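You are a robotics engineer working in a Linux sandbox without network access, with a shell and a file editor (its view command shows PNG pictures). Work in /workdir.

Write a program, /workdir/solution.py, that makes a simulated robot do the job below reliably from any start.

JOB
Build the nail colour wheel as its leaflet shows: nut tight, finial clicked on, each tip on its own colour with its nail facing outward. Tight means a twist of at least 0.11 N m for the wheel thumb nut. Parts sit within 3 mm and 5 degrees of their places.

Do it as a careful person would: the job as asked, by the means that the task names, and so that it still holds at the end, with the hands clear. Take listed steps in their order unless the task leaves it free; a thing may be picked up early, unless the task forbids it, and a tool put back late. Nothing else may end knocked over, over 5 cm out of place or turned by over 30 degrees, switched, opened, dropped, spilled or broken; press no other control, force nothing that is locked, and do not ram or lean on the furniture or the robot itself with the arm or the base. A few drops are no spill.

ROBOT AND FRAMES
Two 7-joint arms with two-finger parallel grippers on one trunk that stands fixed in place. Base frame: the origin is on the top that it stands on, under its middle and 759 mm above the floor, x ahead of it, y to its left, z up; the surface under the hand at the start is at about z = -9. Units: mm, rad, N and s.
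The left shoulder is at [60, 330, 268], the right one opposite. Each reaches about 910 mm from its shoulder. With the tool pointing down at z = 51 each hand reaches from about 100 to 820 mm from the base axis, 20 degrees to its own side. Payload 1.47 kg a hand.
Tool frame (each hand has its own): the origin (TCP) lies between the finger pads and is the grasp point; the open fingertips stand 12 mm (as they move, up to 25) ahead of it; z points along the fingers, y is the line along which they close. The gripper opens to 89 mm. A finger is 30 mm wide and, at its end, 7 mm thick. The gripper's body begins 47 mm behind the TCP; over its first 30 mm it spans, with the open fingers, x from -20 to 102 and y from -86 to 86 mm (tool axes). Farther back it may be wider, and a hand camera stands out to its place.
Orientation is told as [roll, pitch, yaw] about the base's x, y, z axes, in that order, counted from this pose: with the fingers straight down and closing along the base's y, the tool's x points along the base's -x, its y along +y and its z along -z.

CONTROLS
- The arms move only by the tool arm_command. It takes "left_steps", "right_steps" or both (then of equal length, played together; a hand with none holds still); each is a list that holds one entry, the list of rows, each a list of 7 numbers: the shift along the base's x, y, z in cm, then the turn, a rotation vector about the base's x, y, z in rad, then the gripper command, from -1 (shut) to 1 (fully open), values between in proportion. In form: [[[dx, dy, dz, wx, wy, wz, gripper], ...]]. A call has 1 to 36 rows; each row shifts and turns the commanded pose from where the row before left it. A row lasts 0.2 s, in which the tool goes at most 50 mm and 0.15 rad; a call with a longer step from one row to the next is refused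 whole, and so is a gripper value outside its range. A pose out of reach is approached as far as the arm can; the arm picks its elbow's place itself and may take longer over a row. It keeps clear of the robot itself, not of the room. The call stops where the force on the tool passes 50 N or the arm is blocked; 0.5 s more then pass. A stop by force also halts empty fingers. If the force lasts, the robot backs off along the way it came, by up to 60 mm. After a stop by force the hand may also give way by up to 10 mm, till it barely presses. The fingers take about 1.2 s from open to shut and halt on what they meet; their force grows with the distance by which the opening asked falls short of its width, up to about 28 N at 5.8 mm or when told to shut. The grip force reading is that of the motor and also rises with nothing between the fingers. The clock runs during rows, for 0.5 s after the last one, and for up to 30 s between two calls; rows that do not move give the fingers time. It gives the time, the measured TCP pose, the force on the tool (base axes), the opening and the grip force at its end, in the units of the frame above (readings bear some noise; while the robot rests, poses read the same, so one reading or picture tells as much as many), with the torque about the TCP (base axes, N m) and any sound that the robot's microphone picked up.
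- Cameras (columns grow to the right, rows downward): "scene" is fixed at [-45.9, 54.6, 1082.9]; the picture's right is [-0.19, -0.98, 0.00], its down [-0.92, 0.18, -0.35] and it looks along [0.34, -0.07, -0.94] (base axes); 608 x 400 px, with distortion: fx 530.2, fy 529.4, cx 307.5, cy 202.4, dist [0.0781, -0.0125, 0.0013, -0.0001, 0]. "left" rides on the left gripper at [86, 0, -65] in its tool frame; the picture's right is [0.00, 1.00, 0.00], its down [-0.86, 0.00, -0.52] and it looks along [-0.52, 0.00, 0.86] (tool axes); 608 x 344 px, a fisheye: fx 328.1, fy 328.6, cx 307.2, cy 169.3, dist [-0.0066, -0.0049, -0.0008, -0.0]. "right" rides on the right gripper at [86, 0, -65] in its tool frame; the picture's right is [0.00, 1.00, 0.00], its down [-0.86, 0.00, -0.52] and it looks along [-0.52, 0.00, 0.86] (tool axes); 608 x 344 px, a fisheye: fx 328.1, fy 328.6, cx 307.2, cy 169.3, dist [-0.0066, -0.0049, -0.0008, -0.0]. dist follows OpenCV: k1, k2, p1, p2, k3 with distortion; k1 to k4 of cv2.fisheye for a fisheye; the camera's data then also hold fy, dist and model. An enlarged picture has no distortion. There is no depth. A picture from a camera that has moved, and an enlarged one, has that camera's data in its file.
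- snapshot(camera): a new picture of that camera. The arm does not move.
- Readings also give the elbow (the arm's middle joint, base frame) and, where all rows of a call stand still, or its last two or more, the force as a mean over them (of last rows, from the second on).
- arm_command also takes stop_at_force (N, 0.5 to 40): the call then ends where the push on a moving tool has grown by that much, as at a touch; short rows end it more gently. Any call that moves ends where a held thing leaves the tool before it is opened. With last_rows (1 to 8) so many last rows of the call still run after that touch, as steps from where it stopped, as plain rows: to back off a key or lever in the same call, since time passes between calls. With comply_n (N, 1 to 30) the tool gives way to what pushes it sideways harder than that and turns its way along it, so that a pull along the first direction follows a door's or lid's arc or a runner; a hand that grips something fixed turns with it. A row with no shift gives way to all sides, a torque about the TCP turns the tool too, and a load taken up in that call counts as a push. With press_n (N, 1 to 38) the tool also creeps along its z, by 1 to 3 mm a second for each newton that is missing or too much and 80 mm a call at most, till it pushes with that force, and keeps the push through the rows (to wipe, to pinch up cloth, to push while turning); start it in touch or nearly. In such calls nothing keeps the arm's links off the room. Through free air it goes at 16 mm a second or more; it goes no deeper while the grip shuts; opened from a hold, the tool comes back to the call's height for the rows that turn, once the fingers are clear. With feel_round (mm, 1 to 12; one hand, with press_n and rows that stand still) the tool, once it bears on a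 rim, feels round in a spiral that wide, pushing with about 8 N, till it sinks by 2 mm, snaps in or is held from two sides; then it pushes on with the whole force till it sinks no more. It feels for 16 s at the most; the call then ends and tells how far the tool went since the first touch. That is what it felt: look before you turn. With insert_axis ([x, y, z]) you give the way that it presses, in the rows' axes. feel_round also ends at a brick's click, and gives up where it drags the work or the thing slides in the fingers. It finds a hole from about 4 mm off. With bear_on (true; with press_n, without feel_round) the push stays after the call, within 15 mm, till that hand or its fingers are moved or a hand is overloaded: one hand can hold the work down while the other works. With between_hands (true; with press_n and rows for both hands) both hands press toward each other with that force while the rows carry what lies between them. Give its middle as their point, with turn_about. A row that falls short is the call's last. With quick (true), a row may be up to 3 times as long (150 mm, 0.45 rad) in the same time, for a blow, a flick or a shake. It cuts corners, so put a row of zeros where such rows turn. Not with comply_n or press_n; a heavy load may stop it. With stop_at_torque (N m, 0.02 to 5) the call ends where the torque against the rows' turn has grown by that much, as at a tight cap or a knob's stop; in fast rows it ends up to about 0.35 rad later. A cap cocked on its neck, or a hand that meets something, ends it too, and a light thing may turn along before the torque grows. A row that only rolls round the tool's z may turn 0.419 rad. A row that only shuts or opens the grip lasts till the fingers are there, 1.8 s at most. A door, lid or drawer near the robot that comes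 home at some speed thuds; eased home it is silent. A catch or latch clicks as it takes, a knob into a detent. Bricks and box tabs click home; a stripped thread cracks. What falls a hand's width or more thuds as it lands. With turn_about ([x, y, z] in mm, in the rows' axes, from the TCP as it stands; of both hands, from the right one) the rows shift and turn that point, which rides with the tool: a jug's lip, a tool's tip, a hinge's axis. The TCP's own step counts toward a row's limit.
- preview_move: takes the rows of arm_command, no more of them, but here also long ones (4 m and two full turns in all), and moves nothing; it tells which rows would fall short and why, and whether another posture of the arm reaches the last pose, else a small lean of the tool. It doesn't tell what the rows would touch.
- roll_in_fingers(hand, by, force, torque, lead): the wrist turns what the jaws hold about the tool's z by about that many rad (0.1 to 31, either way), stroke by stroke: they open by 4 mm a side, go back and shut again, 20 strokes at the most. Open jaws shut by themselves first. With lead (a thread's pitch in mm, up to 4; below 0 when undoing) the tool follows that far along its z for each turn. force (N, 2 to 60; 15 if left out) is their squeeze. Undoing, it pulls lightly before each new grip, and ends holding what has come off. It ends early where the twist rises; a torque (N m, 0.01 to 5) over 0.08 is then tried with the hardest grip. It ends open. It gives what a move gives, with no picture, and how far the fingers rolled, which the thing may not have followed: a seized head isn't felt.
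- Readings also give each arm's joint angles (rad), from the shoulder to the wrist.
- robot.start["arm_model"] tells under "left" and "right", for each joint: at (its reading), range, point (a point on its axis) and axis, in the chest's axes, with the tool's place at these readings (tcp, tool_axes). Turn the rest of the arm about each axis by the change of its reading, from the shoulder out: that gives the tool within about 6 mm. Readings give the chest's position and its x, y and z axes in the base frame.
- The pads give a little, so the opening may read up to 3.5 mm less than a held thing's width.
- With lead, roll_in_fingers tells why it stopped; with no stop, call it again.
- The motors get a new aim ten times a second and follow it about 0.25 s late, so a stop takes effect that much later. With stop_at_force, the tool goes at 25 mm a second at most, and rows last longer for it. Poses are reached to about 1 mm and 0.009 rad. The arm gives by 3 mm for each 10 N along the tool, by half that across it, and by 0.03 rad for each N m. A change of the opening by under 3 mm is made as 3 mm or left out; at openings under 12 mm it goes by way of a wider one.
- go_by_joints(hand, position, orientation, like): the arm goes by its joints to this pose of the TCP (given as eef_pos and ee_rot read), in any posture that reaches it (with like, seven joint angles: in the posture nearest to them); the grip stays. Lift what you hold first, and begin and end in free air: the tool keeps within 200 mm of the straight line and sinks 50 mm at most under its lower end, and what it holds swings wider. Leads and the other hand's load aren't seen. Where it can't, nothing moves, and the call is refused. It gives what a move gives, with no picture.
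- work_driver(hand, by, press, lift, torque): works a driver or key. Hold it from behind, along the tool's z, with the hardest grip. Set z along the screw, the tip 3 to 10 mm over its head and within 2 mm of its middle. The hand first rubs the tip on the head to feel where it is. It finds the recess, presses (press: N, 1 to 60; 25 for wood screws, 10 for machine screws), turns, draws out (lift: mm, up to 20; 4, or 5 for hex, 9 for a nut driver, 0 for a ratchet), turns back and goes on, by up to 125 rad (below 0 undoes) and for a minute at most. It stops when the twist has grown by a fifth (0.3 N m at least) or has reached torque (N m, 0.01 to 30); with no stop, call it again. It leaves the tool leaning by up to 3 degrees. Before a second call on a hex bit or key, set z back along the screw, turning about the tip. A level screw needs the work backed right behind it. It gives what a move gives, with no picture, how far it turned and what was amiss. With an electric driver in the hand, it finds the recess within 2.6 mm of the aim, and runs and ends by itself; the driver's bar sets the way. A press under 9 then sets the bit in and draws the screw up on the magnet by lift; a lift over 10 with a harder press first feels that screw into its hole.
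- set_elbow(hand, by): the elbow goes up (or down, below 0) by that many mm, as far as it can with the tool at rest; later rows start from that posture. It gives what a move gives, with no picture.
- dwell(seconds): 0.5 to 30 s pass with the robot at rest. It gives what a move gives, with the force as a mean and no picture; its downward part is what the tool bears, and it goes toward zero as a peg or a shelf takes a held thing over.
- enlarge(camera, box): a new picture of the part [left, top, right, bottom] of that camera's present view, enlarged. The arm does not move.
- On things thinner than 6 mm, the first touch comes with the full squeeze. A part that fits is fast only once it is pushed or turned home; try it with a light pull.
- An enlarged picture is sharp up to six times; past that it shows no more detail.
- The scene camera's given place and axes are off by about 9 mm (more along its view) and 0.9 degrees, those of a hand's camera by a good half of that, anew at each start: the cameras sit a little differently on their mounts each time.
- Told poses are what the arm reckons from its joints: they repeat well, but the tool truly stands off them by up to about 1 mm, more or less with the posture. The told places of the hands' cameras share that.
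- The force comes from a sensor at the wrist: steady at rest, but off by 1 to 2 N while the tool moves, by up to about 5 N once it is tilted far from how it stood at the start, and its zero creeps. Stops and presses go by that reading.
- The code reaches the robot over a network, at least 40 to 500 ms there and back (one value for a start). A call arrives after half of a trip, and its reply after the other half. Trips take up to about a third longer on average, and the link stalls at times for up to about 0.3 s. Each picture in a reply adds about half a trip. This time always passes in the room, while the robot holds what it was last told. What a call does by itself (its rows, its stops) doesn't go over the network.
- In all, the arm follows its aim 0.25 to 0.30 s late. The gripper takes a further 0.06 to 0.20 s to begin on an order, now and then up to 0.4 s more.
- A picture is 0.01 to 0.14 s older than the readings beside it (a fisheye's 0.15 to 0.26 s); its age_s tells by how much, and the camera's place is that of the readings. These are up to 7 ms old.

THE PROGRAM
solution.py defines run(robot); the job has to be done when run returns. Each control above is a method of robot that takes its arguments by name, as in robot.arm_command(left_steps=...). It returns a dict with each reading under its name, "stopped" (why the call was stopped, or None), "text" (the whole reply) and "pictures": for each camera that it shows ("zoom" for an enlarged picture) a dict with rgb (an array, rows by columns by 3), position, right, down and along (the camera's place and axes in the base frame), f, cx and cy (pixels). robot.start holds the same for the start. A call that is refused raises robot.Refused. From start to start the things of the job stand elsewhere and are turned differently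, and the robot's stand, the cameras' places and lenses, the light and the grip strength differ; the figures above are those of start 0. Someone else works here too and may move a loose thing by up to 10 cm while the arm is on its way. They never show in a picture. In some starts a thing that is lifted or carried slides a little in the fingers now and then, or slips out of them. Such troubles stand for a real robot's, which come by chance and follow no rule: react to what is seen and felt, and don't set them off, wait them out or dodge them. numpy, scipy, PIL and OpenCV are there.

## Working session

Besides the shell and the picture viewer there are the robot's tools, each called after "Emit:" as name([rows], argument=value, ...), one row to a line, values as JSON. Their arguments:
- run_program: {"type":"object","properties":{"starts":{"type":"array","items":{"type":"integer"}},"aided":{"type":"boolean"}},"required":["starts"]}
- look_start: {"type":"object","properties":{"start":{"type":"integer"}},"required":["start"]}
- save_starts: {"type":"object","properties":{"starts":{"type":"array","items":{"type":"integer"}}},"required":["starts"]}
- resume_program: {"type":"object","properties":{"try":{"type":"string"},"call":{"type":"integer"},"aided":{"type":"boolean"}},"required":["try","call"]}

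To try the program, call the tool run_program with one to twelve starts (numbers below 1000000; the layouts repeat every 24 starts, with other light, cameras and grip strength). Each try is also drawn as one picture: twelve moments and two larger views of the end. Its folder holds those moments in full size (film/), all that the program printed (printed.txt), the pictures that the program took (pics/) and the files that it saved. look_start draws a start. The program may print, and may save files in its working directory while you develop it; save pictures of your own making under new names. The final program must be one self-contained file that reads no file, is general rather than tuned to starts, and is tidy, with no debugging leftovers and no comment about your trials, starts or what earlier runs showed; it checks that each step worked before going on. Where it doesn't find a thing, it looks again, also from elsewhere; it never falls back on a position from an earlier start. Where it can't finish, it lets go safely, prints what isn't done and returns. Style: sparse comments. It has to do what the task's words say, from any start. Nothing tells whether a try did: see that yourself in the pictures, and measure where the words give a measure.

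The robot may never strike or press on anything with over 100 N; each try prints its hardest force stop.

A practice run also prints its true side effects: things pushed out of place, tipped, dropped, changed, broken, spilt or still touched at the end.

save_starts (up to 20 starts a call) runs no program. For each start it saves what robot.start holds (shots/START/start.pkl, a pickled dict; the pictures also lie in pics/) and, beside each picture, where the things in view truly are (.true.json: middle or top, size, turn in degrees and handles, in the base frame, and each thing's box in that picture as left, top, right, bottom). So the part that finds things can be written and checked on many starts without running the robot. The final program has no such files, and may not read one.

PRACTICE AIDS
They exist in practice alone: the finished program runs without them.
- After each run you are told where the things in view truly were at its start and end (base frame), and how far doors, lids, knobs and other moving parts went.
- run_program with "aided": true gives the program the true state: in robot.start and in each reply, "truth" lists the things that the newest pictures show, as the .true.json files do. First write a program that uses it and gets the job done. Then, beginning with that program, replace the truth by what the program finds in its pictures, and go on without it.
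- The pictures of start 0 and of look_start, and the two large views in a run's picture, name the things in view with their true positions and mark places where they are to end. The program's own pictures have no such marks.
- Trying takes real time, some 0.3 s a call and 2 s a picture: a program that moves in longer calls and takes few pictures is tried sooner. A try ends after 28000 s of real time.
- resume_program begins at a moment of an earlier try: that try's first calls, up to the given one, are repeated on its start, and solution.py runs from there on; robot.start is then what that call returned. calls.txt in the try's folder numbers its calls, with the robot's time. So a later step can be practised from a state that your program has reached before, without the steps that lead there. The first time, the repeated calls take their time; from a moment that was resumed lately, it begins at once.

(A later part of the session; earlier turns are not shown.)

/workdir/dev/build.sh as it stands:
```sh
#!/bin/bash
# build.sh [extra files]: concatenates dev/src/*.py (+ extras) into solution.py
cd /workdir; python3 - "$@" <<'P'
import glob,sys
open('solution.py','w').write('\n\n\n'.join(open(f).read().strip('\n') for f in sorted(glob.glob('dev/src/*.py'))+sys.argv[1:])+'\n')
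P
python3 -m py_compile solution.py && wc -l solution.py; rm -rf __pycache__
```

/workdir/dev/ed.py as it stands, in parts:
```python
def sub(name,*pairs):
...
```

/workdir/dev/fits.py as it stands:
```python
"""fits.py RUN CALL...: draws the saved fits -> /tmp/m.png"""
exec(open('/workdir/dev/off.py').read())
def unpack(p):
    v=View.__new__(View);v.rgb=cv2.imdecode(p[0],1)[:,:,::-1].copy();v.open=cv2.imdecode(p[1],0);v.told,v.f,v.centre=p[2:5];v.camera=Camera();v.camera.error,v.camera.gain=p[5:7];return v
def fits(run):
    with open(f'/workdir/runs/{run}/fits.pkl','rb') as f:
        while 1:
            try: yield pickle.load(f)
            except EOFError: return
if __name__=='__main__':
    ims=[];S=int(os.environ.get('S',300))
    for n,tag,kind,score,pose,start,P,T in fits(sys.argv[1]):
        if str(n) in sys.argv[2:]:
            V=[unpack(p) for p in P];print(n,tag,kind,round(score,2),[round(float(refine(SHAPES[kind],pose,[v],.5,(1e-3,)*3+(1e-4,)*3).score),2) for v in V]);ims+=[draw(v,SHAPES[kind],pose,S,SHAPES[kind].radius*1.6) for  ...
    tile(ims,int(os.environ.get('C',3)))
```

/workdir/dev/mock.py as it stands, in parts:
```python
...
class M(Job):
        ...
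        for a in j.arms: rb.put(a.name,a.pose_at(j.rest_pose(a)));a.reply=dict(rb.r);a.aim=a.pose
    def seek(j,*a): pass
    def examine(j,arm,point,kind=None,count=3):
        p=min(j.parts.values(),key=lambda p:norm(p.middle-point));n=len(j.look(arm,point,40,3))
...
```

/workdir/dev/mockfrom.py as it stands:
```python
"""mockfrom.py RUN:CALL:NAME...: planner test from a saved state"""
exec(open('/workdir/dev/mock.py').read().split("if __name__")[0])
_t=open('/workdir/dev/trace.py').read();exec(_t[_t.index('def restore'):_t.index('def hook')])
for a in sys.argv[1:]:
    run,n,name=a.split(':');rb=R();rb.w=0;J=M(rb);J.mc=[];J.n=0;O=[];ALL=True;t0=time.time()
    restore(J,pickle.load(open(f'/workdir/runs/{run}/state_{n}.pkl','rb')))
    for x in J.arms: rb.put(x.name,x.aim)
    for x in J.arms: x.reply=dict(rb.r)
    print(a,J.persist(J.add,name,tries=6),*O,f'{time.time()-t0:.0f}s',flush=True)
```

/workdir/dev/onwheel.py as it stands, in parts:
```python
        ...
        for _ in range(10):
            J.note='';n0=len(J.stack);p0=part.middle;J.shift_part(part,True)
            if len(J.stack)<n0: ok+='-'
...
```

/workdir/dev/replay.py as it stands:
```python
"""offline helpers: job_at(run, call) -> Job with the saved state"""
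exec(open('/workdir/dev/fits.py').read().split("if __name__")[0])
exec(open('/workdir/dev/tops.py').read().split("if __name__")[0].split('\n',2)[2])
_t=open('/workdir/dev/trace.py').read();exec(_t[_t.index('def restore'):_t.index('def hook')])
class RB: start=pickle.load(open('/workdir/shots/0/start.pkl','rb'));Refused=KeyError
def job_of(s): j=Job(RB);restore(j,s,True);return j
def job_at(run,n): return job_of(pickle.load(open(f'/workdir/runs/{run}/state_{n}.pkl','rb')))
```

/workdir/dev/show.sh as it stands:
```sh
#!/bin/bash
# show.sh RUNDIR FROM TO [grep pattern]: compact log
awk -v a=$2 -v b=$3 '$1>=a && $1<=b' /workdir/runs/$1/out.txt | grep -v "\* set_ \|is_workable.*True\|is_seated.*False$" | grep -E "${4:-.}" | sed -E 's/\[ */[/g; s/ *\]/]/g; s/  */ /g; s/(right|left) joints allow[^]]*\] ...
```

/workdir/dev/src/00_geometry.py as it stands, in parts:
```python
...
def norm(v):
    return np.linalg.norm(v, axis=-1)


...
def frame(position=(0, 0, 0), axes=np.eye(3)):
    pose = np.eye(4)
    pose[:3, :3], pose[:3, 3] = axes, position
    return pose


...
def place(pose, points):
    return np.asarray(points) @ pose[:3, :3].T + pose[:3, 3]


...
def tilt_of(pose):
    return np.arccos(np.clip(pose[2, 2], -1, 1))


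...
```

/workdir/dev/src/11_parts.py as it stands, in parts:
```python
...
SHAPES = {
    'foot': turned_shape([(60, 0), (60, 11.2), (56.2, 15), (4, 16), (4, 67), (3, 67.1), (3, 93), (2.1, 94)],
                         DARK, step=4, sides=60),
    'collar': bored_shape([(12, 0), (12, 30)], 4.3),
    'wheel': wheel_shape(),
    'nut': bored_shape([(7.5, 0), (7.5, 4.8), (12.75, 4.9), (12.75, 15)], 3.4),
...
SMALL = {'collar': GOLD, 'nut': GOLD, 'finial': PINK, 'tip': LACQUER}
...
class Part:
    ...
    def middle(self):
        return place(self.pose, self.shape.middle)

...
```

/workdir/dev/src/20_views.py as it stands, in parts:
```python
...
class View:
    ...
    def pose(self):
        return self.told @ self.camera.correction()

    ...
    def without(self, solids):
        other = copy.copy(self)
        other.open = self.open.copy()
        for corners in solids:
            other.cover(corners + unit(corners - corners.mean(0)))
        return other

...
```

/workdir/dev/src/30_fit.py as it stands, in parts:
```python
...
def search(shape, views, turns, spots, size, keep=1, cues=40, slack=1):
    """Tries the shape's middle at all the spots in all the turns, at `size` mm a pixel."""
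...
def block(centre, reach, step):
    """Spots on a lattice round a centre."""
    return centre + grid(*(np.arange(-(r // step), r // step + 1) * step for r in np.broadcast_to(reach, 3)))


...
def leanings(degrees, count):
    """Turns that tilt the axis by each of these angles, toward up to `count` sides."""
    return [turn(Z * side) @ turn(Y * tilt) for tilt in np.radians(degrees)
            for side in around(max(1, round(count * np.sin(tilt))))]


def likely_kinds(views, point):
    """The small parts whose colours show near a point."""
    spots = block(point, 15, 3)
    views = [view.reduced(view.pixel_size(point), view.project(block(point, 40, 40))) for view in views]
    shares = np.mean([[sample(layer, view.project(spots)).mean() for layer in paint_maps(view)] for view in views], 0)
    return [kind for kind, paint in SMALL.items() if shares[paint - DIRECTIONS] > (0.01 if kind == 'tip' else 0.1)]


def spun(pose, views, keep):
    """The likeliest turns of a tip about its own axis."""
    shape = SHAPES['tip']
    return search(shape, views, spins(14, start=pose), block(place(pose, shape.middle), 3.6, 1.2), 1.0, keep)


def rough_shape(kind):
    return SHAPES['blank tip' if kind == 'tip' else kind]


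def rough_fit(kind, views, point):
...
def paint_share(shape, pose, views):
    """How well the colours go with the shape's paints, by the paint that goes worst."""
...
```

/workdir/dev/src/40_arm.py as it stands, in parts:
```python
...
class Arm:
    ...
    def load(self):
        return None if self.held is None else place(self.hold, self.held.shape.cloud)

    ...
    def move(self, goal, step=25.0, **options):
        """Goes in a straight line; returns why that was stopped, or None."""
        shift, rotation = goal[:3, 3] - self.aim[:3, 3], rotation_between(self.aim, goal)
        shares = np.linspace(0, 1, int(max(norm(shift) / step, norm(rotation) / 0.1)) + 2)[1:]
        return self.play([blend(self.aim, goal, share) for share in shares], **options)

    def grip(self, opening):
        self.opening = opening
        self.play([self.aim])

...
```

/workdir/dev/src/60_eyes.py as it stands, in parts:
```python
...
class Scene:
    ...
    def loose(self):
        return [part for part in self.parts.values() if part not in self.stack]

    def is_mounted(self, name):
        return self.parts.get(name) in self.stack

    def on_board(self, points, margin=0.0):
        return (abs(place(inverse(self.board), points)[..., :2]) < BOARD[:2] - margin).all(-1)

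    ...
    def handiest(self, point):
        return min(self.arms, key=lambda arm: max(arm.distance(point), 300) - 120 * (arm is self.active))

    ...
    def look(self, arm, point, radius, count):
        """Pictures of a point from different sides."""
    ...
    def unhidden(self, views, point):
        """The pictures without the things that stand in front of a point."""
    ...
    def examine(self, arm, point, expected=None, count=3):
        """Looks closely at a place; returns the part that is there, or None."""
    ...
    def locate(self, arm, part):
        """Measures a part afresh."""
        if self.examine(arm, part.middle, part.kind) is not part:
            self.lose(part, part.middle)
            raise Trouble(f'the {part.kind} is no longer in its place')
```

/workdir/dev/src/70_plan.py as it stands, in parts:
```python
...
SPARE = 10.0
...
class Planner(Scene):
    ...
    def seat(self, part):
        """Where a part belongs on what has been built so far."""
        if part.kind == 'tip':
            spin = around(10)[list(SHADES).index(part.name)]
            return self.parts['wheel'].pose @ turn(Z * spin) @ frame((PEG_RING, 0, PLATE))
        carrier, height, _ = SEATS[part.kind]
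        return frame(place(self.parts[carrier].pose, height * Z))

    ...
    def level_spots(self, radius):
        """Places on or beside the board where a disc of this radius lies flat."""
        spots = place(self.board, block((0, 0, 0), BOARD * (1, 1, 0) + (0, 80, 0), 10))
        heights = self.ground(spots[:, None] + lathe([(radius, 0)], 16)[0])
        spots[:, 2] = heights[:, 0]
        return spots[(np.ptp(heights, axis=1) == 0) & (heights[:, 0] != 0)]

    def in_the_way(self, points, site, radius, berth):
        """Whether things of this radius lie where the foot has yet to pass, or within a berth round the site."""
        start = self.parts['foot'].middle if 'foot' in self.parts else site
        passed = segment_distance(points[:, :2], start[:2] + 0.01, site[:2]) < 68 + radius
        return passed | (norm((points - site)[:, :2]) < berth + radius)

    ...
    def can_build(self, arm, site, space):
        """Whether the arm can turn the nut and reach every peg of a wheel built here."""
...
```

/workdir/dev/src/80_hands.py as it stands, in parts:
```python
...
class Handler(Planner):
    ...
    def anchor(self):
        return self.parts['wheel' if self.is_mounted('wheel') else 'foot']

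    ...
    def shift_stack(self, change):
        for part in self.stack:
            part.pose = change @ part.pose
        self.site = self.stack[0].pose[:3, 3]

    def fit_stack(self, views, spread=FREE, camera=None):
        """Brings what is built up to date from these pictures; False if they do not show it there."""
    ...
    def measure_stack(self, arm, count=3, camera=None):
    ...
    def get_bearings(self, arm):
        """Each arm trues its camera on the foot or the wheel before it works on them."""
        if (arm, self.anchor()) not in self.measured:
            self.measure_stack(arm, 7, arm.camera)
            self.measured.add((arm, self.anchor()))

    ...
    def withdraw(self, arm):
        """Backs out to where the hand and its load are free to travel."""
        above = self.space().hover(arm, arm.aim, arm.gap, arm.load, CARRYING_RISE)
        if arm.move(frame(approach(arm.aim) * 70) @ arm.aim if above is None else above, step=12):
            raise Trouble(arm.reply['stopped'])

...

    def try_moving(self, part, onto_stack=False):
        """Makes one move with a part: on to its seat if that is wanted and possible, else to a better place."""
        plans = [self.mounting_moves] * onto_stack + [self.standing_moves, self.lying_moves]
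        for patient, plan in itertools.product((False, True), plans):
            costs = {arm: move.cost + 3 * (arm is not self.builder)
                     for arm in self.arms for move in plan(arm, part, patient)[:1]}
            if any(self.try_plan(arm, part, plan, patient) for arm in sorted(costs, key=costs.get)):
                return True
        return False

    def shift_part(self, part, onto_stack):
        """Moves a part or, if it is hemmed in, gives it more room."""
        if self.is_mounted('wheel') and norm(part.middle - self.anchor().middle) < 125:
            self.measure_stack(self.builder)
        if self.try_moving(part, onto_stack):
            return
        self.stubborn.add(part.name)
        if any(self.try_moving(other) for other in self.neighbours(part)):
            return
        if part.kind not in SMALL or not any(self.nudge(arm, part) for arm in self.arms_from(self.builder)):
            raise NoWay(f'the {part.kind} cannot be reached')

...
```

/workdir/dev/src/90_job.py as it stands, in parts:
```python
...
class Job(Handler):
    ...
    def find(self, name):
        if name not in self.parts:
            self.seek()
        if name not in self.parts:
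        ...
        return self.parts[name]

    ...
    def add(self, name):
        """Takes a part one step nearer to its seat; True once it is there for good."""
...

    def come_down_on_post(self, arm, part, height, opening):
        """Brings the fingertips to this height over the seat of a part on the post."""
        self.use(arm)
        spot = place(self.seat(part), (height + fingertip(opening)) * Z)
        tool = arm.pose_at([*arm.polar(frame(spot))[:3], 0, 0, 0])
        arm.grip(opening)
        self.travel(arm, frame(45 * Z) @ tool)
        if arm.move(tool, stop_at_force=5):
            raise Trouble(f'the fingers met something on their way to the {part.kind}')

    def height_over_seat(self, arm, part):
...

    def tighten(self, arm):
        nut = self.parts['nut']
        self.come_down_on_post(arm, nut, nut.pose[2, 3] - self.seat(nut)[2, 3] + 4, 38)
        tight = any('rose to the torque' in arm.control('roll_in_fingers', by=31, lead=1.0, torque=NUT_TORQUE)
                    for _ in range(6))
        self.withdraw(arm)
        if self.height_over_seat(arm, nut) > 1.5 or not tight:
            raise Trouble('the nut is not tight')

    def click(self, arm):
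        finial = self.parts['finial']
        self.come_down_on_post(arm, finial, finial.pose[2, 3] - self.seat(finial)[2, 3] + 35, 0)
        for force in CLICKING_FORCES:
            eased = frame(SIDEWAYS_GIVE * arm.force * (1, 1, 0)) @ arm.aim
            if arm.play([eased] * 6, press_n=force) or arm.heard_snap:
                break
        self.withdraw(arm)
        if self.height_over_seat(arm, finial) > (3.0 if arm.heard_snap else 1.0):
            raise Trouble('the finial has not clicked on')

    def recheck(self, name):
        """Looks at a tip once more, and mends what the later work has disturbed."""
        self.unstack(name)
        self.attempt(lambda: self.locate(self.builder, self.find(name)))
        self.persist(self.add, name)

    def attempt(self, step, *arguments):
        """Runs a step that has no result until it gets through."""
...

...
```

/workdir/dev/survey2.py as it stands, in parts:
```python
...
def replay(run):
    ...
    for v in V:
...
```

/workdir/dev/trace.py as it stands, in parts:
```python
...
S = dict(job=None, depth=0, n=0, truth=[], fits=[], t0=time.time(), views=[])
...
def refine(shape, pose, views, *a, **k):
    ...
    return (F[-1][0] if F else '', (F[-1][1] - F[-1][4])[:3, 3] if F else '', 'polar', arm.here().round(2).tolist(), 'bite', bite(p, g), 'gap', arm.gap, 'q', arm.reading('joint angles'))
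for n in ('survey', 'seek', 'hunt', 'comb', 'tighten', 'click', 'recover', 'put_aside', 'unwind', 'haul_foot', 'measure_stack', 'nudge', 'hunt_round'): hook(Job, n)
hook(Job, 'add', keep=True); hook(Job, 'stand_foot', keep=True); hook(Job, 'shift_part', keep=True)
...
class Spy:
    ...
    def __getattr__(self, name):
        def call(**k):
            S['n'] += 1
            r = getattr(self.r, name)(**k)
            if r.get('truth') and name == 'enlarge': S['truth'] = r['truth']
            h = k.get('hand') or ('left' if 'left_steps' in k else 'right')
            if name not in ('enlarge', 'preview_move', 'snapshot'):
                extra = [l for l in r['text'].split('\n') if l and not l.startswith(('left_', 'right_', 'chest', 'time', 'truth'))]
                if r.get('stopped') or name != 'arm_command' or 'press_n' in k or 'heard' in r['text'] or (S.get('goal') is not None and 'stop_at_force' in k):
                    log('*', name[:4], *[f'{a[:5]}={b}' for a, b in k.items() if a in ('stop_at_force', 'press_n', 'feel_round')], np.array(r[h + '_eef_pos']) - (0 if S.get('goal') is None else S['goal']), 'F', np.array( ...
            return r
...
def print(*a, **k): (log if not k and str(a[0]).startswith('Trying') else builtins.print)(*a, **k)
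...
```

View /tmp/m.png

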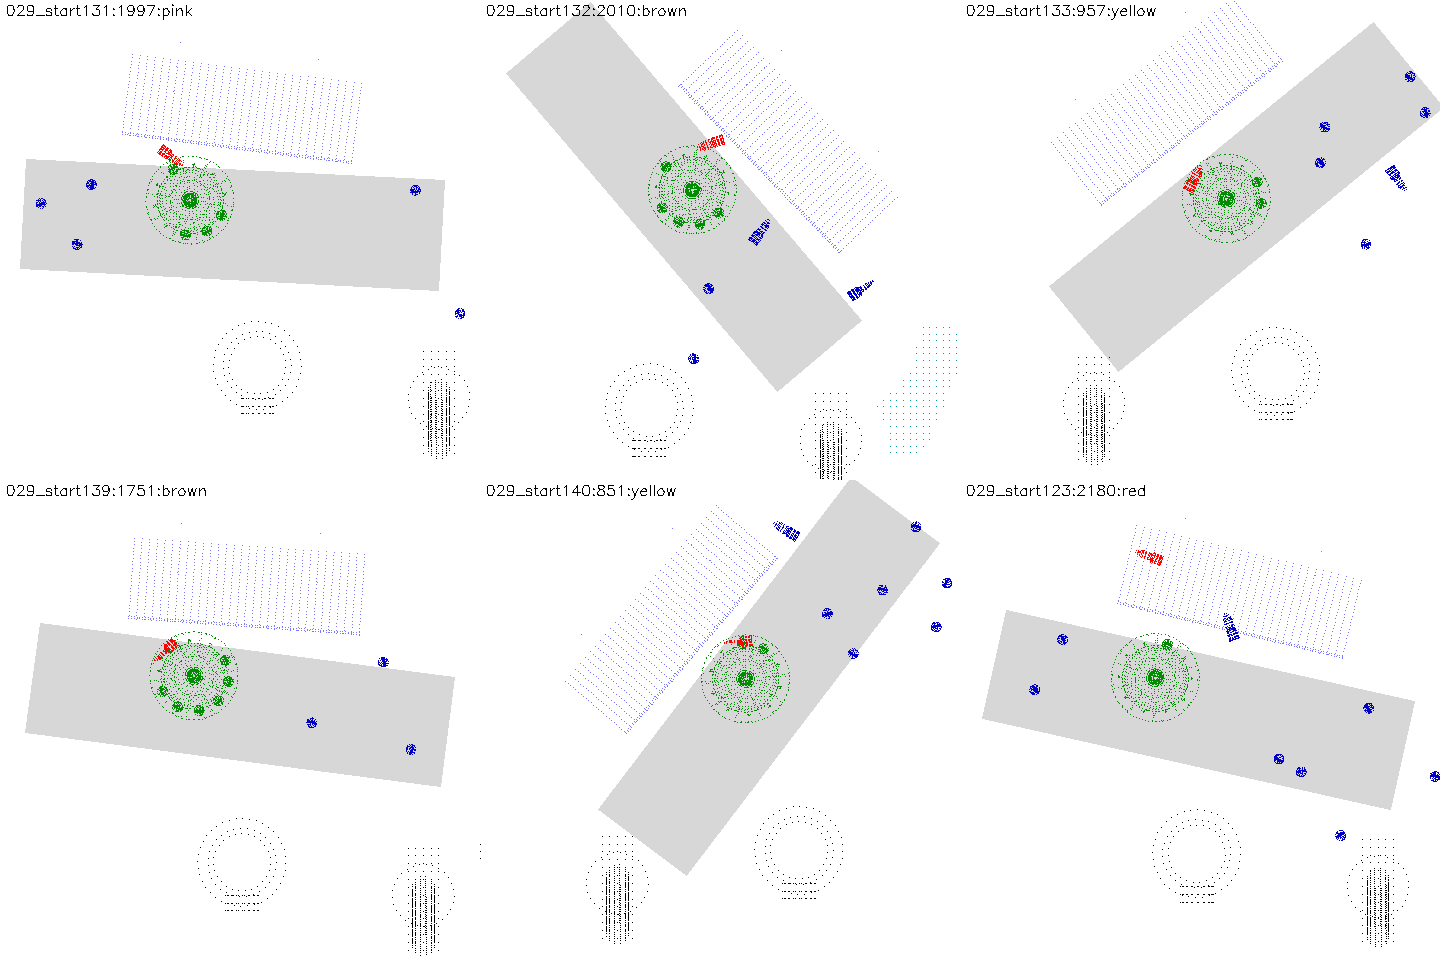

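```bash
cd /workdir && f(){ echo "== $1"; W=125 dev/show.sh 029_start$1 $2 $3 'DROP|nudge|pick |Trying|MISS' | sed -E 's/ polar \[[^]]*\]//; s/\] 0\.[0-9]+ \[[^]]*\]/]/' | cut -c1-100; }; f 123 907 1470; f 124 826 1333; f 124 1955 2340; f 131 1283 1972; f 139 750 1183
```

```text
== 123
 907 1476 DROP yellow r 41.88 z 65.95 [([424.0, 417.0, 61.0], 45.0, 8, 91)]
 907 1476 Trying again: dropped
 971 1584 pick l teal[422.6 452.5 77.3]t0 0.61 [0.1 0.1 -0] bite 10.0 gap 18.0 q
 998 1621 nudge l yellow[424.3 417.2 61.1]t91
1007 1634 nudge r yellow[424.3 417.4 61.3]t91
1023 1663 Trying again: the tip cannot be reached
1064 1720 pick l yellow[424.3 417.8 61.3]t91 0.59 [-0.8 -0.6 0] bite 3.97 gap 
1102 1774 pick l yellow[339.2 579.3 10.4]t90 0.66 [-0.3 -0.3 0] bite 3.89 gap 1
1139 1827 pick l yellow[335 620.2 26.2]t0 0.61 [0.3 -0.3 0] bite 10.0 gap 17.7 
1193 1910 pick l orange[64.4 -48.4 18]t0 0.51 [-1.2 0.3 0] bite 9.52 gap 18.0 
1229 1963 pick l orange[208.1 2.5 26.3]t0 0.57 [0.1 0.1 -0] bite 10.0 gap 18.0 
1269 2024 pick l red[351.1 67.5 25.8]t0 0.55 [-0.6 -0.4 -0] bite 10.0 gap 18.0
1278 2037 DROP red r 33.24 z 67.53 [([424.0, 402.0, 61.0], 44.0, 8, 91)]
1278 2037 Trying again: dropped
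1351 2152 pick l green[441 423.2 77.2]t0 0.59 [0.2 0.1 -0] bite 10.0 gap 17.7 q
1394 2217 pick l orange[416 352.1 77.4]t0 0.58 [-0.1 0.2 -0] bite 10.0 gap 17.7 q 
1442 2289 pick l red[422.9 400 61.4]t91 0.6 [0.1 0 -0] bite 6.2 gap 50.7 q [-
1443 2291 Trying again: the held thing left the tool; the commanded pose is now the measured one
1467 2331 Trying again: the tip is no longer in its place
== 124
 826 1370 DROP yellow r 51.56 z 92.61 [([288.0, -105.0, 60.0], 39.0, 8, 90)]
 826 1370 Trying again: dropped
 887 1469 pick r yellow[288.3 -105.4 60.6]t90 0.67 [0.2 0.1 0] bite 6.79 gap 49.
 923 1519 pick r yellow[284.1 57.4 9.9]t90 0.67 [-0.5 0.9 -0] bite 5.81 gap 17
 959 1575 pick r yellow[273.4 96.4 25.1]t0 0.59 [0.1 0.3 0] bite 10.0 gap 17.8 q
1002 1642 pick r orange[224.4 -464.1 17.6]t0 0.5 [0.1 -0 -0] bite 9.82 gap 18
1049 1719 pick r red[286 -331.3 25.1]t0 0.57 [-0.2 -0.2 0] bite 9.95 gap 18.1 q
1057 1730 DROP red r 54.36 z 73.72 [([274.0, -88.0, 60.0], 58.0, 8, 90)]
1057 1730 Trying again: dropped
1130 1846 pick r red[274.2 -88.2 60.8]t90 0.65 [-0.2 -0 0] bite 7.0 gap 17.8 q 
1163 1894 pick r red[235.4 87.5 9.5]t90 0.64 [0.3 0.3 -0] bite 5.57 gap 17.8 q 
1201 1951 pick r red[273.7 96.3 25.2]t0 0.63 [0.1 0 -0] bite 10.0 gap 18.1 q [1.2
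1243 2015 pick r black[516.8 -390 1.6]t90 0.49 [0.6 0.1 -0] bite 4.04 gap 17.8 
1281 2068 pick r black[446.7 -407.2 25.1]t0 0.58 [-0.2 -0 -0] bite 10.0 gap 18.1 
1323 2134 pick r brown[190 -549 17.3]t0 0.46 [-0.3 -0.2 -0] bite 9.95 gap 18
1333 2147 DROP brown r 66.14 z 129.4 []
1333 2147 Trying again: dropped
== 124
1955 3036 DROP purple r 43.79 z 80.08 [([268.0, -69.0, 60.0], 74.0, 8, 90)]
1955 3036 Trying again: dropped
2050 3185 pick l purple[267.7 -69.1 61]t90 0.6 [-0.5 -0.5 -0] bite 3.49 gap 5
2092 3245 pick l purple[285.6 61.9 9.3]t92 0.54 [0.1 0.2 -0] bite 3.8 gap 17.8
2140 3320 pick r purple[314.9 95.8 25]t0 0.59 [0.4 -0.2 0] bite 10.0 gap 17.8 q 
2179 3378 pick r blue[210.4 -21.5 25.5]t0 0.62 [-0 -0.2 -0] bite 10.0 gap 18.1 
2187 3388 DROP blue r 58.41 z 80.27 [([291.0, -89.0, 60.0], 43.0, 8, 92)]
2187 3388 Trying again: dropped
2252 3483 pick r red[267.1 -89.9 76.3]t0 0.62 [-0.3 0.3 -0] bite 8.83 gap 17.8 
2297 3550 pick r black[291.2 -61.7 76.3]t0 0.66 [0.5 0.6 -0] bite 9.77 gap 17.
2336 3609 Trying again: the tip is no longer in its place
== 131
1283 1994 DROP red r 60.27 z 115.68 [([384.0, 437.0, 64.0], 28.0, 8, 92)]
1283 1994 Trying again: dropped
1359 2108 pick l green[423.4 443.2 80.6]t0 0.6 [0.2 0.1 -0] bite 10.0 gap 18.0 q [
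1404 2173 pick l yellow[405.8 407.9 81]t0 0.62 [0 -0.3 -0] bite 10.0 gap 17.6 
1452 2244 pick l orange[369.9 389.4 80.3]t0 0.62 [0 -0.3 -0] bite 10.0 gap 18.0
1500 2306 pick l red[383.6 436.9 64.3]t92 0.61 [0.1 -0.3 -0] bite 5.73 gap 49.
1536 2354 pick l red[271.1 57.5 13.3]t92 0.51 [0.4 -0.4 0] bite 4.15 gap 17.6 q 
1573 2406 pick l red[237.6 27.9 29.5]t0 0.57 [0.2 -0.3 -0] bite 10.0 gap 18.0 q 
1611 2464 pick l black[441.6 12.7 5.5]t91 0.57 [0.3 -0.5 -0] bite 4.31 gap 17.
1651 2519 pick l black[268 27 29.6]t0 0.6 [-0.2 -0.5 -0] bite 10.0 gap 17.6 q [0
1708 2613 pick r brown[43.7 118.7 21.7]t0 0.43 [-0.5 0.4 0] bite 10.0 gap 17.6
1757 2688 pick l brown[238.8 39.2 29.3]t0 0.58 [0.1 -0.5 -0] bite 10.0 gap 17.6
1767 2702 DROP brown r 48.62 z 60.59 [([327.0, 480.0, 64.0], 43.0, 8, 91)]
1767 2702 Trying again: dropped
1839 2810 pick l brown[327.4 479.9 64.6]t91 0.69 [-0.1 -0.3 0] bite 8.06 gap 4
1877 2860 pick l brown[271.3 58.7 13.3]t91 0.61 [-0.3 -0.5 0] bite 4.85 gap 17
1916 2917 pick l brown[274.8 147.2 29.3]t0 0.59 [-0.3 0.3 -0] bite 10.0 gap 17.6
1966 2991 pick l pink[305.2 262.3 29.4]t0 0.6 [-0.2 -0.8 0] bite 9.95 gap 18
1972 2999 DROP pink r 40.09 z 107.89 [([438.0, 487.0, 5.0], 85.0, -51, 90)]
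1972 2999 Trying again: dropped
== 139
 750 1200 DROP yellow r 51.06 z 85.0 [([408.0, 443.0, 75.0], 27.0, 24, 42)]
 750 1200 Trying again: dropped
 977 1484 MISS [408 443 75]
1014 1532 pick l yellow[407.7 443.2 76]t42 0.57 [0.2 -0.1 -0] bite 10.09 gap 1
1049 1580 pick l yellow[419.9 595.6 24.6]t0 0.55 [-0.3 0.2 -0] bite 10.0 gap 17.
1091 1641 pick l orange[225.7 21.6 25.3]t0 0.55 [-0.3 -0.1 -0] bite 10.0 gap 17
1136 1712 pick l red[181.1 180.6 0.9]t91 0.64 [0.1 -0.3 -0] bite 3.52 gap 18.
1175 1769 pick l red[325.6 103.5 24.9]t0 0.54 [0.1 0.2 -0] bite 10.0 gap 17.7 q
1183 1781 DROP red r 82.81 z 106.35 [([312.0, 508.0, 9.0], 125.0, -43, 92)]
1183 1781 Trying again: dropped
```

```bash
cd /workdir && W=200 dev/show.sh 029_start123 1420 1500 | grep -v go_b; W=200 dev/show.sh 029_start124 2297 2340 | grep -v go_b;  W=260 dev/show.sh 029_start123 270 330 | grep -v go_b;  W=260 dev/show.sh 029_start133 480 530 | grep -v go_b; W=260 dev/show.sh 029_start140 355 400 | grep -v go_b
```

```text
1425 2263 fit_stack 3 True 0.74 [-0.1 -0.3 0.1] [-0.1 -0.1 -0] tilt 0.09
1434 2274 examine l [424 402 61] tip -> red[422.9 400 61.4]t91 0.69 err[-0.1 -0 0.4] T91
1442 2289 pick l red[422.9 400 61.4]t91 0.6 [0.1 0 -0] polar [0.19, 374.86, 77.66, -0.09, -0.01, 0.02] bite 6.2 gap 50.7 q [-0.2 -0 0 2.6 0 0.6 -0.1]
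1443 2289 * [428.7 400.7 142.3] F [1.9 -0.6 -5.6] the held thing left the tool; the commanded pose is now the measured one
1443 2291 !! Trouble the held thing left the tool; the commanded pose is now the measured one in ['shift_part', 'try_moving', '<genexpr>', 'try_plan', 'withdraw'] ([0.19, 375.42, 142.3, -0.09, -0.02, 
1443 2291 Trying again: the held thing left the tool; the commanded pose is now the measured one
1443 2291 recover 
1444 2292 put_aside l
1447 2297 set_down [304.6 125.4 11.1] [-0.65, 340.17, 57.49, -0.4, -0.0, -0.0]
1448 2297 * stop_=5 [-0.3 0.3 4.4] F [0.2 -0.1 0.4] 
1449 2299 * stop_=3.5 [-0.5 0.1 -0.6] F [-0.1 -0.2 1.3] TOUCH
1451 2305 add red
1451 2305 shift_part red[328.5 129.6 10.5]t90
1467 2331 examine r [329 130 11] tip -> 0.05 
1467 2331 !! Trouble the tip is no longer in its place in ['shift_part', 'try_moving', '<genexpr>', 'try_plan', 'locate'] ([1.07, 417.9, 96.84, -1.07, 0.54, -0.0], array([1 , 0 , 0.2, 2.5, -0.9, 0.6, 
1467 2331 Trying again: the tip is no longer in its place
1467 2331 recover 
1468 2334 seek 
1468 2334 hunt_round [329 130 11]
1490 2367 hunt 
1490 2367 comb [380 405 68] 84
2297 3550 pick r black[291.2 -61.7 76.3]t0 0.66 [0.5 0.6 -0] polar [0.88, 356.33, 83.06, 1.28, -0.39, -0.0] bite 9.77 gap 17.8 q [1 0 0.1 2.5 -0.5 0.9 -0.8]
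2302 3559 set_down [315.8 137.7 0.4] [1.04, 541.13, 81.09, -1.05, -0.39, 0.0]
2303 3559 * stop_=5 [-0.3 0.4 4.5] F [-0.6 0 -1.8] 
2304 3562 * stop_=3.5 [-0.1 0.2 0.6] F [-0.9 -0.2 -1.4] TOUCH
2317 3580 examine r [316 138 27] tip -> black[315.6 137.4 25.6]t0 0.68 err[-0.4 -0.6 0.6] yaw0.4 T0
2317 3580 add blue
2317 3580 shift_part blue[290.8 -89.7 60]t91
2317 3580 measure_stack r
2326 3591 fit_stack 3 True 0.74 [0.2 0.4 0.2] [-0 0 1.3] tilt 0.19
2336 3609 examine r [263 -132 77] tip -> 0.2 
2336 3609 !! Trouble the tip is no longer in its place in ['shift_part', '<genexpr>', 'try_moving', '<genexpr>', 'try_plan', 'locate'] ([0.84, 191.06, 185.46, -1.63, 0.0, -0.0], array([0.6, -1.1, 0.2,
2336 3609 Trying again: the tip is no longer in its place
2336 3609 recover 
2337 3612 seek 
2337 3612 hunt_round [263 -132 77]
 273 408 examine l [336 420 16] collar -> collar[335.2 420.3 16.1]t0 0.71 err[0.2 0.3 -0.9] T0
 282 426 !! Trouble the fingers missed the collar in ['pick'] ([0.32, 292.15, 42.87, -0.11, -0.13, -0.0], array([-0.9, -0.1, 0.7, 2.8, 0.1, 0.6, -0.2]))
 282 426 pick l collar[335.2 420.3 16.1]t0 0.65 [-0.5 -0.2 -0] polar [0.32, 292.15, 42.87, -0.11, -0.13, -0.0] bite 11.96 gap 34.0 q [-0.9 -0.1 0.7 2.8 0.1 0.6 -0.2]
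 282 426 Trying again: the fingers missed the collar
 282 426 recover 
 284 429 add foot
 284 429 stand_foot 
 297 444 examine l [340 321 47] foot -> foot[340 321.1 47.1]t0 0.63 err[-0 0.1 -1.9] T0
 297 444 choose_site l [380.1 405.1 2.2] table -5.82 clutter 150
 297 444 shift_part collar[335.2 420.3 16.1]t0
 310 464 examine l [335 420 16] collar -> 0.05 
 310 464 !! Trouble the collar is no longer in its place in ['shift_part', 'try_moving', '<genexpr>', 'try_plan', 'locate'] ([-0.01, 206.73, 102.2, 1.89, 0.54, -0.0], array([-0.1, -0.5, 0.5, 2.9, -0.2, 1.1, 2.4]))
 310 464 Trying again: the collar is no longer in its place
 310 464 recover 
 312 467 seek 
 312 467 hunt_round [335 420 16]
 325 482 hunt 
 486 703 examine r [455 -453 12] nut -> nut[455.2 -452.4 12.7]t0 0.7 err[0.2 -0.4 0.7] T0
 495 721 !! Trouble the fingers missed the nut in ['pick'] ([-0.3, 413.82, 33.48, -1.23, 0.0, 0.0], array([-0.2, 0.2, -0.1, 2.5, 0 , 0.5, 1.2]))
 495 721 pick r nut[455.2 -452.4 12.7]t0 0.61 [-0.3 -0.2 -0] polar [-0.3, 413.82, 33.48, -1.23, 0.0, 0.0] bite 11.5 gap 34.8 q [-0.2 0.2 -0.1 2.5 0 0.5 1.2]
 495 721 Trying again: the fingers missed the nut
 495 721 recover 
 497 724 add nut
 497 724 shift_part nut[455.2 -452.4 12.7]t0
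 508 737 examine r [455 -452 13] nut -> 0.03 
 508 737 !! Trouble the nut is no longer in its place in ['shift_part', 'try_moving', '<genexpr>', 'try_plan', 'locate'] ([-0.19, 328.33, 121.58, 0.93, -0.0, -0.0], array([0.2, -0.3, -0.4, 2.7, -0.2, 0.8, -0.8]))
 508 737 Trying again: the nut is no longer in its place
 508 737 recover 
 510 741 seek 
 510 741 hunt_round [455 -452 13]
 521 755 hunt 
 530 766 examine r [503 -521 12] -> nut[502.5 -520.5 13]t0 0.68 err[0.5 0.5 1] T0
 530 766 add nut
 530 766 shift_part nut[502.5 -520.5 13]t0
 356 589 examine r [261 -294 17] collar -> collar[261.5 -293.5 16.3]t0 0.75 err[0.5 -0.5 0.3] T0
 367 612 !! Trouble the fingers missed the collar in ['pick'] ([0.18, 210.82, 42.52, -0.06, -0.35, -0.0], array([0.3, -0.2, -0.2, 2.9, -0 , 0.8, 0.1]))
 367 612 pick r collar[261.5 -293.5 16.3]t0 0.71 [0.2 0 -0] polar [0.18, 210.82, 42.52, -0.06, -0.35, -0.0] bite 11.7 gap 34.1 q [0.3 -0.2 -0.2 2.9 -0 0.8 0.1]
 367 612 Trying again: the fingers missed the collar
 367 612 recover 
 369 616 add collar
 369 616 shift_part collar[261.5 -293.5 16.3]t0
 380 635 examine r [261 -294 16] collar -> 0.14 
 380 635 !! Trouble the collar is no longer in its place in ['shift_part', 'try_moving', '<genexpr>', 'try_plan', 'locate'] ([0.19, 209.24, 145.44, -2.61, -0.0, 0.0], array([-0.1, -1 , 0.3, 3 , 0.3, 1.1, 2.4]))
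 380 635 Trying again: the collar is no longer in its place
 380 635 recover 
 382 638 seek 
 382 638 hunt_round [261 -294 16]
 393 654 hunt 
```

```bash
cd /workdir && cp -r dev/src dev/keep/v3_pre && PYTHONPATH=dev python3 - <<'E'
from ed import sub
sub('80',("        self.measured = set()\n","        self.measured = set()\n        self.measurer = None\n"),
("""        anchor = self.anchor()
        if self.fit_stack(self.look(arm, anchor.middle, 92, count), camera=camera):
            return
        if self.stack""","""        anchor, self.measurer = self.anchor(), arm
        if self.fit_stack(self.look(arm, anchor.middle, 92, count), camera=camera):
            return
        if self.stack"""),
('''        """Each arm trues its camera on the foot or the wheel before it works on them."""''','''        """An arm goes by its own measure of the stack; the first one also trues its camera."""'''),
("""            self.measured.add((arm, self.anchor()))
""","""            self.measured.add((arm, self.anchor()))
        elif self.measurer is not arm:
            self.measure_stack(arm)
"""),
("""        if norm(arm.pose[:3, 3] - tool[:3, 3]) > 4:
            raise""","""        if norm(arm.pose[:3, 3] - tool[:3, 3]) > 4:
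            self.lost_at = part.middle
            raise"""),
("            arm.grip(max(arm.gap, width) + SPARE)\n","            arm.grip(width + SPARE)\n"))
sub('60',("""        searches = [] if near is None else [(self.hunt_round, near)]
""","""        searches = []
        if near is not None:
            self.check_round(near)
            searches.append((self.hunt_round, near))
"""),
("""    def seek(self):
""",'''    def check_round(self, point):
        """Looks whether the loose parts near a mishap are still in their places."""
        for part in self.loose():
            if 1 < norm((part.middle - point)[:2]) < 160:
                if self.examine(self.handiest(part.middle), part.middle, part.kind) is not part:
                    self.parts.pop(part.name)

    def seek(self):
'''))
sub('70',("""    def is_workable(""",'''    def site_away_from(self, part):
        """A place to which the stack can be carried to get it clear of a part, or None."""
        spots, space = self.level_spots(62), self.space(self.parts.values())
        spots = spots[self.on_board(spots) & (norm(spots - part.middle) > norm(self.site - part.middle) + 40)]
        for site in sorted(spots, key=lambda spot: norm(spot - self.site) - 2 * min(norm(spot - part.middle), 170)):
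            if not any(self.in_the_way(other.cloud, site, -18 if other is part else 20, 0).any() for other in self.loose()):
                if self.can_build(self.builder, site, space):
                    return site
        return None

    def is_workable('''))
sub('90',("""NUT_TORQUE = 0.16
""","""TIME_LIMIT = 9000
NUT_TORQUE = 0.16
"""),
('''        """Repeats a step until it reports that it is done."""
        for _ in range(tries):
            try:''','''        """Repeats a step until it reports that it is done, or keeps failing in the same way."""
        setbacks = Counter()
        for _ in range(tries):
            if 5 in setbacks.values() or any(arm.reply['time'] > TIME_LIMIT for arm in self.arms):
                break
            try:'''),
("""                print(f'Trying again: {trouble}')
""","""                print(f'Trying again: {trouble}')
                setbacks[str(trouble)] += 1
"""),
("""    def height_over_seat(self, arm, part):
""","""    def height_over_seat(self, arm, part):
        self.get_bearings(arm)
"""))
E
cat dev/ed.py
```

```text
def sub(name,*pairs):
    import glob
    p=glob.glob(f'/workdir/dev/src/{name}*.py')[0] if name[0].isdigit() else name;s=open(p).read()
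    for pr in pairs:
        if len(pr)==2: assert s.count(pr[0])==1,(s.count(pr[0]),pr[0]);s=s.replace(*pr)
        else:
            a=s.index(pr[0]);b=s.index(pr[1],a+1) if pr[1] else len(s);s=s[:a]+pr[2]+s[b:]
    open(p,'w').write(s)
```

```bash
cd /workdir && PYTHONPATH=dev python3 - <<'E'
from ed import sub
s=open('dev/src/90_job.py').read();a=s.index("    def come_down_on_post");b=s.index("    def height_over_seat");cd=s[a:b]
sub('90',(cd,''),
("    def height_over_seat","    def tighten",'''    def inspect(self, name):
        """Measures a part and the stack with the same camera, so that their heights compare."""
        self.get_bearings(self.builder)
        self.locate(self.builder, self.find(name))

    def height_over_seat(self, part):
        self.inspect(part.name)
        return part.pose[2, 3] - self.seat(part)[2, 3]

'''),
("self.height_over_seat(arm, nut) > 1.5","self.height_over_seat(nut) > 2"),
("self.height_over_seat(arm, finial)","self.height_over_seat(finial)"),
("self.attempt(lambda: self.locate(self.builder, self.find(name)))","self.attempt(self.inspect, name)"))
sub('80',("    def try_moving(",cd+'''    def make_way(self, arm, part):
        """Carries the stack by its hub away from a part that lies beside the foot; False if it cannot."""
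        wheel = self.anchor()
        site = self.site_away_from(part) if self.is_mounted('nut') and part.middle[2] < wheel.pose[2, 3] else None
        if site is None:
            return False
        self.come_down_on_post(arm, wheel, 14, 42)
        arm.grip(0)
        start, end = arm.aim, frame(site - self.site) @ arm.aim
        with contextlib.suppress(NoWay):
            if not arm.move(frame(5 * Z) @ start, step=2):
                arm.move(frame((*end[:2, 3], start[2, 3] + 4), start[:3, :3]), step=6)
            arm.move(frame((*arm.aim[:2, 3], start[2, 3] - 3), start[:3, :3]), step=1.5)
        arm.grip(42)
        self.shift_stack(frame((arm.pose - start)[:3, 3] * (1, 1, 0)))
        self.withdraw(arm)
        self.measure_stack(arm)
        return True

    def try_moving('''),
("""        if self.is_mounted('wheel') and norm(part.middle - self.anchor().middle) < 125:
            self.measure_stack(self.builder)
""","""        is_by_wheel = self.is_mounted('wheel') and norm(part.middle - self.anchor().middle) < 140
        if is_by_wheel:
            self.measure_stack(self.builder)
"""),
("""        if part.kind not in SMALL or not any(self.nudge""","""        if is_by_wheel and self.make_way(self.builder, part):
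            return
        if part.kind not in SMALL or not any(self.nudge"""))
sub('dev/trace.py',("'nudge', 'hunt_round')","'nudge', 'hunt_round', 'make_way', 'check_round')"),
("""            S['n'] += 1
""","""            S['n'] += 1
            if time.time() - S['t0'] > S.get('cap', 7000): raise SystemError('time cap')
"""))
sub('dev/mock.py',("    def seek(j,*a): pass\n","""    def seek(j,*a): j.lost_at=None
    def make_way(j,arm,part):
        s=j.site;rb.w=32;r=Job.make_way(j,arm,part);rb.w=0
        if r: O.append(f'WAY{norm(s-j.site):.0f}');j.way=1
        return r
    def nudge(j,*a): return not os.environ.get('NONUDGE') and Job.nudge(j,*a)
"""))
sub('dev/onwheel.py',("J.note='';n0=","J.way=0;J.note='';n0="),("ok+='p'","ok+='pw'[J.way]"))
E
dev/build.sh; C="029_start131:1997:pink 029_start132:2010:brown 029_start133:957:yellow 029_start139:1751:brown 029_start140:851:yellow 029_start139:1827:brown"; ls runs/029_start139/state_18*; dev/par.sh dev/mockfrom.py $C 2>&1| cut -c1-300 | uniq -c | tail -20
```

```text
2288 solution.py
runs/029_start139/state_1814.pkl
runs/029_start139/state_1850.pkl
runs/029_start139/state_1882.pkl
      1 029_start131:1997:pink True WAY123 tip90(r410 l23 b2.2 c11E20)>90/l8 tip90(r304 l22 b4.6 c13)>0/l68 tip0(r301 l0 b10.0 c30) 5s
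      1 029_start132:2010:brown True WAY78 tip89(r493 l46 b3.7 c6)>90/l45 tip90(r487 l60 b6.6 c14)>0/l30 tip0(r511 l0 b10.0 c30) 4s
      1 029_start133:957:yellow True WAY81 tip91(r381 l1 b7.0 c10)>90/l0 tip90(r342 l30 b3.8 c15)>0/l60 tip0(r349 l0 b10.0 c30) 6s
      1 029_start139:1751:brown True WAY70 tip92(r408 l54 b6.3 c16)>0/l38 tip0(r395 l0 b10.0 c30) 4s
      1 029_start140:851:yellow True WAY92 tip90*(r668 l0 b5.7 c7E20)>90/l0 tip90(r286 l52 b5.5 c15)>0/l37 tip0(r290 l0 b10.0 c30) 5s
      1 Traceback (most recent call last):
      1   File "/workdir/dev/mockfrom.py", line 6, in <module>
      1     restore(J,pickle.load(open(f'/workdir/runs/{run}/state_{n}.pkl','rb')))
      1                           ~~~~^^^^^^^^^^^^^^^^^^^^^^^^^^^^^^^^^^^^^^^^^^^
      1 FileNotFoundError: [Errno 2] No such file or directory: '/workdir/runs/029_start139/state_1827.pkl'
```

```bash
cd /workdir && export OMP_NUM_THREADS=1 OPENBLAS_NUM_THREADS=1; (N=40 NONUDGE=1 timeout 560 python3 dev/onwheel.py on > /tmp/o1.txt 2>&1 &) ; N=40 NONUDGE=1 timeout 560 python3 dev/onwheel.py under > /tmp/o2.txt 2>&1; sleep 5; cat /tmp/o1.txt /tmp/o2.txt | sed -E 's/ b[0-9.]+ c[0-9]+//g'
```

```text
under r76k8a30 wl57; r78k5a35 wl24; r78k4a111 wl61; r81k6a116 wl54; r81k8a27 wl54; r82k5a101 wl1; r82k3a18 FAIL; r84k8a72 wl61; r84k5a105 wl61; r87k7a72 l1E20; r88k7a109 wl1; r90k4a10 wl1; r90k2a27 wl1; r91k0a23 wl54; r92k0a102 wl1E20; r93k5a114 wl61; r93k8a85 l12E20; r94k3a118 l11E20; r95k5a64 l1E20; r95k4a14 l31; r97k3a107 l12E0; r99k4a40 l12E20; r100k5a137 wl31; r100k9a140 wl24; r102k2a141 wl24; r104k6a2 l61; r105k4a31 l61; r106k4a178 l1; r106k5a55 l39; r107k8a15 l8; r107k0a110 l30; r109k7a67 l61; r110k8a9 l1; r110k6a135 wFAIL; r110k5a158 l14; r111k6a89 l55; r112k7a47 l31; r112k8a64 wFAIL; r114k4a24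 l61; r114k6a114 l29
```

```bash
cd /workdir && sleep 60; cat /tmp/o1.txt | sed -E 's/ b[0-9.]+ c[0-9]+//g'; pgrep -f onwheel
```

```text
17987
17990
```

```bash
cd /workdir && export OMP_NUM_THREADS=1 OPENBLAS_NUM_THREADS=1; cat > /tmp/a.py <<'E'
exec(open('/workdir/dev/replay.py').read())
def drops(run):
    with open(f'/workdir/runs/{run}/drops.pkl','rb') as f:
        while 1:
            try: yield pickle.load(f)
            except EOFError: return
for n,point,radius,s,P,T in drops('029_start139'):
    if n>800: break
    if radius!=109: continue
    j=job_of(s);V=[unpack(p) for p in P];t=np.array([408,443,75.]);print(n,point,len(V))
    known = [part.cloud for part in j.parts.values() if part.kind in SMALL and part.kind != 'collar']
    V=[v.without(known) for v in j.unhidden(V,point)]
    spots = block(point, (84, 84, 0), 22);p=spots[norm(spots-t).argmin()];print(p, likely_kinds(V,p))
    shape=rough_shape('tip')
    for tilt in (0,30,45,60,90):
        f=search(shape,V,leanings([tilt],20),block(p,12,2.4),1.8,cues=24)[0];f=spun(f.pose,V,1)[0];f=refine(SHAPES['tip'],f.pose,V,1.5)
        print(tilt,f.score,place(f.pose,shape.middle),np.degrees(tilt_of(f.pose)),paint_share(SHAPES['tip'],f.pose,V))
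E
python3 /tmp/a.py; cat /tmp/o1.txt | sed -E 's/ b[0-9.]+ c[0-9]+//g'
```

```text
776 [398.53 417.79  66.43] 4
[398.53 439.79  66.43] ['collar', 'nut', 'finial', 'tip']
0 0.13277451749894836 [409.18 456.25  70.88] 4.78716958051583 0.3862809
30 0.5295167962022655 [407.83 442.83  75.13] 42.45708689109229 0.8263789
45 0.3556804353548209 [409.07 442.73  75.17] 42.563316253154845 0.7515666
60 0.531378031731086 [407.79 442.83  75.29] 42.1058595617017 0.83990425
90 0.08995140956000469 [392.52 452.51  50.76] 89.46984743193006 0.63363624
```

```bash
cd /workdir && PYTHONPATH=dev python3 - <<'E'
from ed import sub
sub('30',("def rough_fit(kind, views, point):","def rough_fit(kind, views, point, may_lean):"),
("""    fits = [search(shape, views, leanings([tilt], 20), spots, 1.8, cues=24)[0] for tilt in (0, 80 if kind == 'finial' else 90)]
""","""    tilts = [0, 80 if kind == 'finial' else 90] + [30, 60] * may_lean
    fits = [search(shape, views, leanings([tilt], 20), spots, 1.8, cues=24)[0] for tilt in tilts]
"""))
sub('60',("rough_fit(kind, near, point)","rough_fit(kind, near, point, may_lean=bool(point[2] > self.table + 50))"))
E
sleep 100; cat /tmp/o1.txt | sed -E 's/ b[0-9.]+ c[0-9]+//g'; pgrep -f onwheel
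```

```text
17987
17990
```

```bash
cd /workdir && dev/build.sh && awk 'length>120{print FILENAME":"FNR": "$0}' dev/src/*.py; sleep 120; cat /tmp/o1.txt | sed -E 's/ b[0-9.]+ c[0-9]+//g'; pgrep -f onwheel
```

```text
2289 solution.py
dev/src/30_fit.py:136:             layer = np.concatenate([np.round(bearing(across.T) / np.pi * DIRECTIONS).astype(int) % DIRECTIONS, paints[j]])
dev/src/30_fit.py:224:     pose = search(shape, overview or views, turns, block(point, reach, 4.5), 4.5 if overview else 2.5, cues=60, slack=1 if overview else 3)[0].pose
dev/src/30_fit.py:236:         view = view.reduced(2 * view.pixel_size(pose[:3, 3]), view.project(block(pose[:3, 3], 3 * shape.radius, 3 * shape.radius)))
dev/src/30_fit.py:239:             shares.setdefault(paint, []).extend(sample(maps[paint - DIRECTIONS], view.project(points[shown & (paints == paint)])))
dev/src/30_fit.py:262:     return np.mean([shade_misfit(colour / white, shade) for colour, shade in zip(colours, SHADES) if colour is not None])
dev/src/40_arm.py:123:         strain = 2 * ramp(length, 250, 135) + ramp(length, 590, 622) + 2 * ramp(kink, 0.5, 0.2) + 2 * ramp(twist, 1.5, 2.9) ** 2
dev/src/60_eyes.py:284:         searches += [(self.hunt_round, spot) for spot in place(self.board, grid(range(-450, 451, 300), [-160, 130], [0]))]
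dev/src/70_plan.py:157:                 lowest = np.vstack([place(pose, part.shape.cloud), place(tool, pad_ends(span(part, grasp)))])[:, 2].min()
dev/src/70_plan.py:267:             if not any(self.in_the_way(other.cloud, site, -18 if other is part else 20, 0).any() for other in self.loose()):
dev/src/80_hands.py:199:         score, pose = refine(foot.shape, foot.pose, self.look(arm, foot.middle, 80, 1), 2, (5, 5, 1e-3, 1e-5, 1e-5, 1e-5))
on r28k4a101 --l12E20; r28k4a109 -l11E20; r30k9a71 ----l23E0; r31k9a99 ---l34E0; r33k0a44 FAIL; r33k4a19 ---FAIL; r35k9a89 -l1E20; r35k9a77 ------FAIL; r35k9a117 ---l11E20; r36k5a2 l54; r38k3a79 l1E20; r39k7a131 l1E20; r39k9a17 -l54; r40k8a142 -l11E20; r40k6a107 ---l1E0; r43k5a102 -l1E20; r44k1a144 l11E20; r44k3a52 l32; r45k0a18 l1E20; r45k0a136 l1E0; r45k9a20 l1E20; r48k5a129 l30; r52k9a14 l1E20; r60k1a141 l1E20; r63k3a166 l11E20; r66k3a26 l12E0; r69k3a44 l11E20; r72k4a178 l11E20; r74k6a139 l51; r75k3a174 l1E20; r76k3a65 l47; r77k8a69 l48; r77k5a91 l11E20; r78k4a116 l40; r79k8a60 l53; r79k9a58 l1E20; r79k2a141 l12E20; r79k4a175 l1E20; r80k5a103 l12E0; r80k3a29 l65
```

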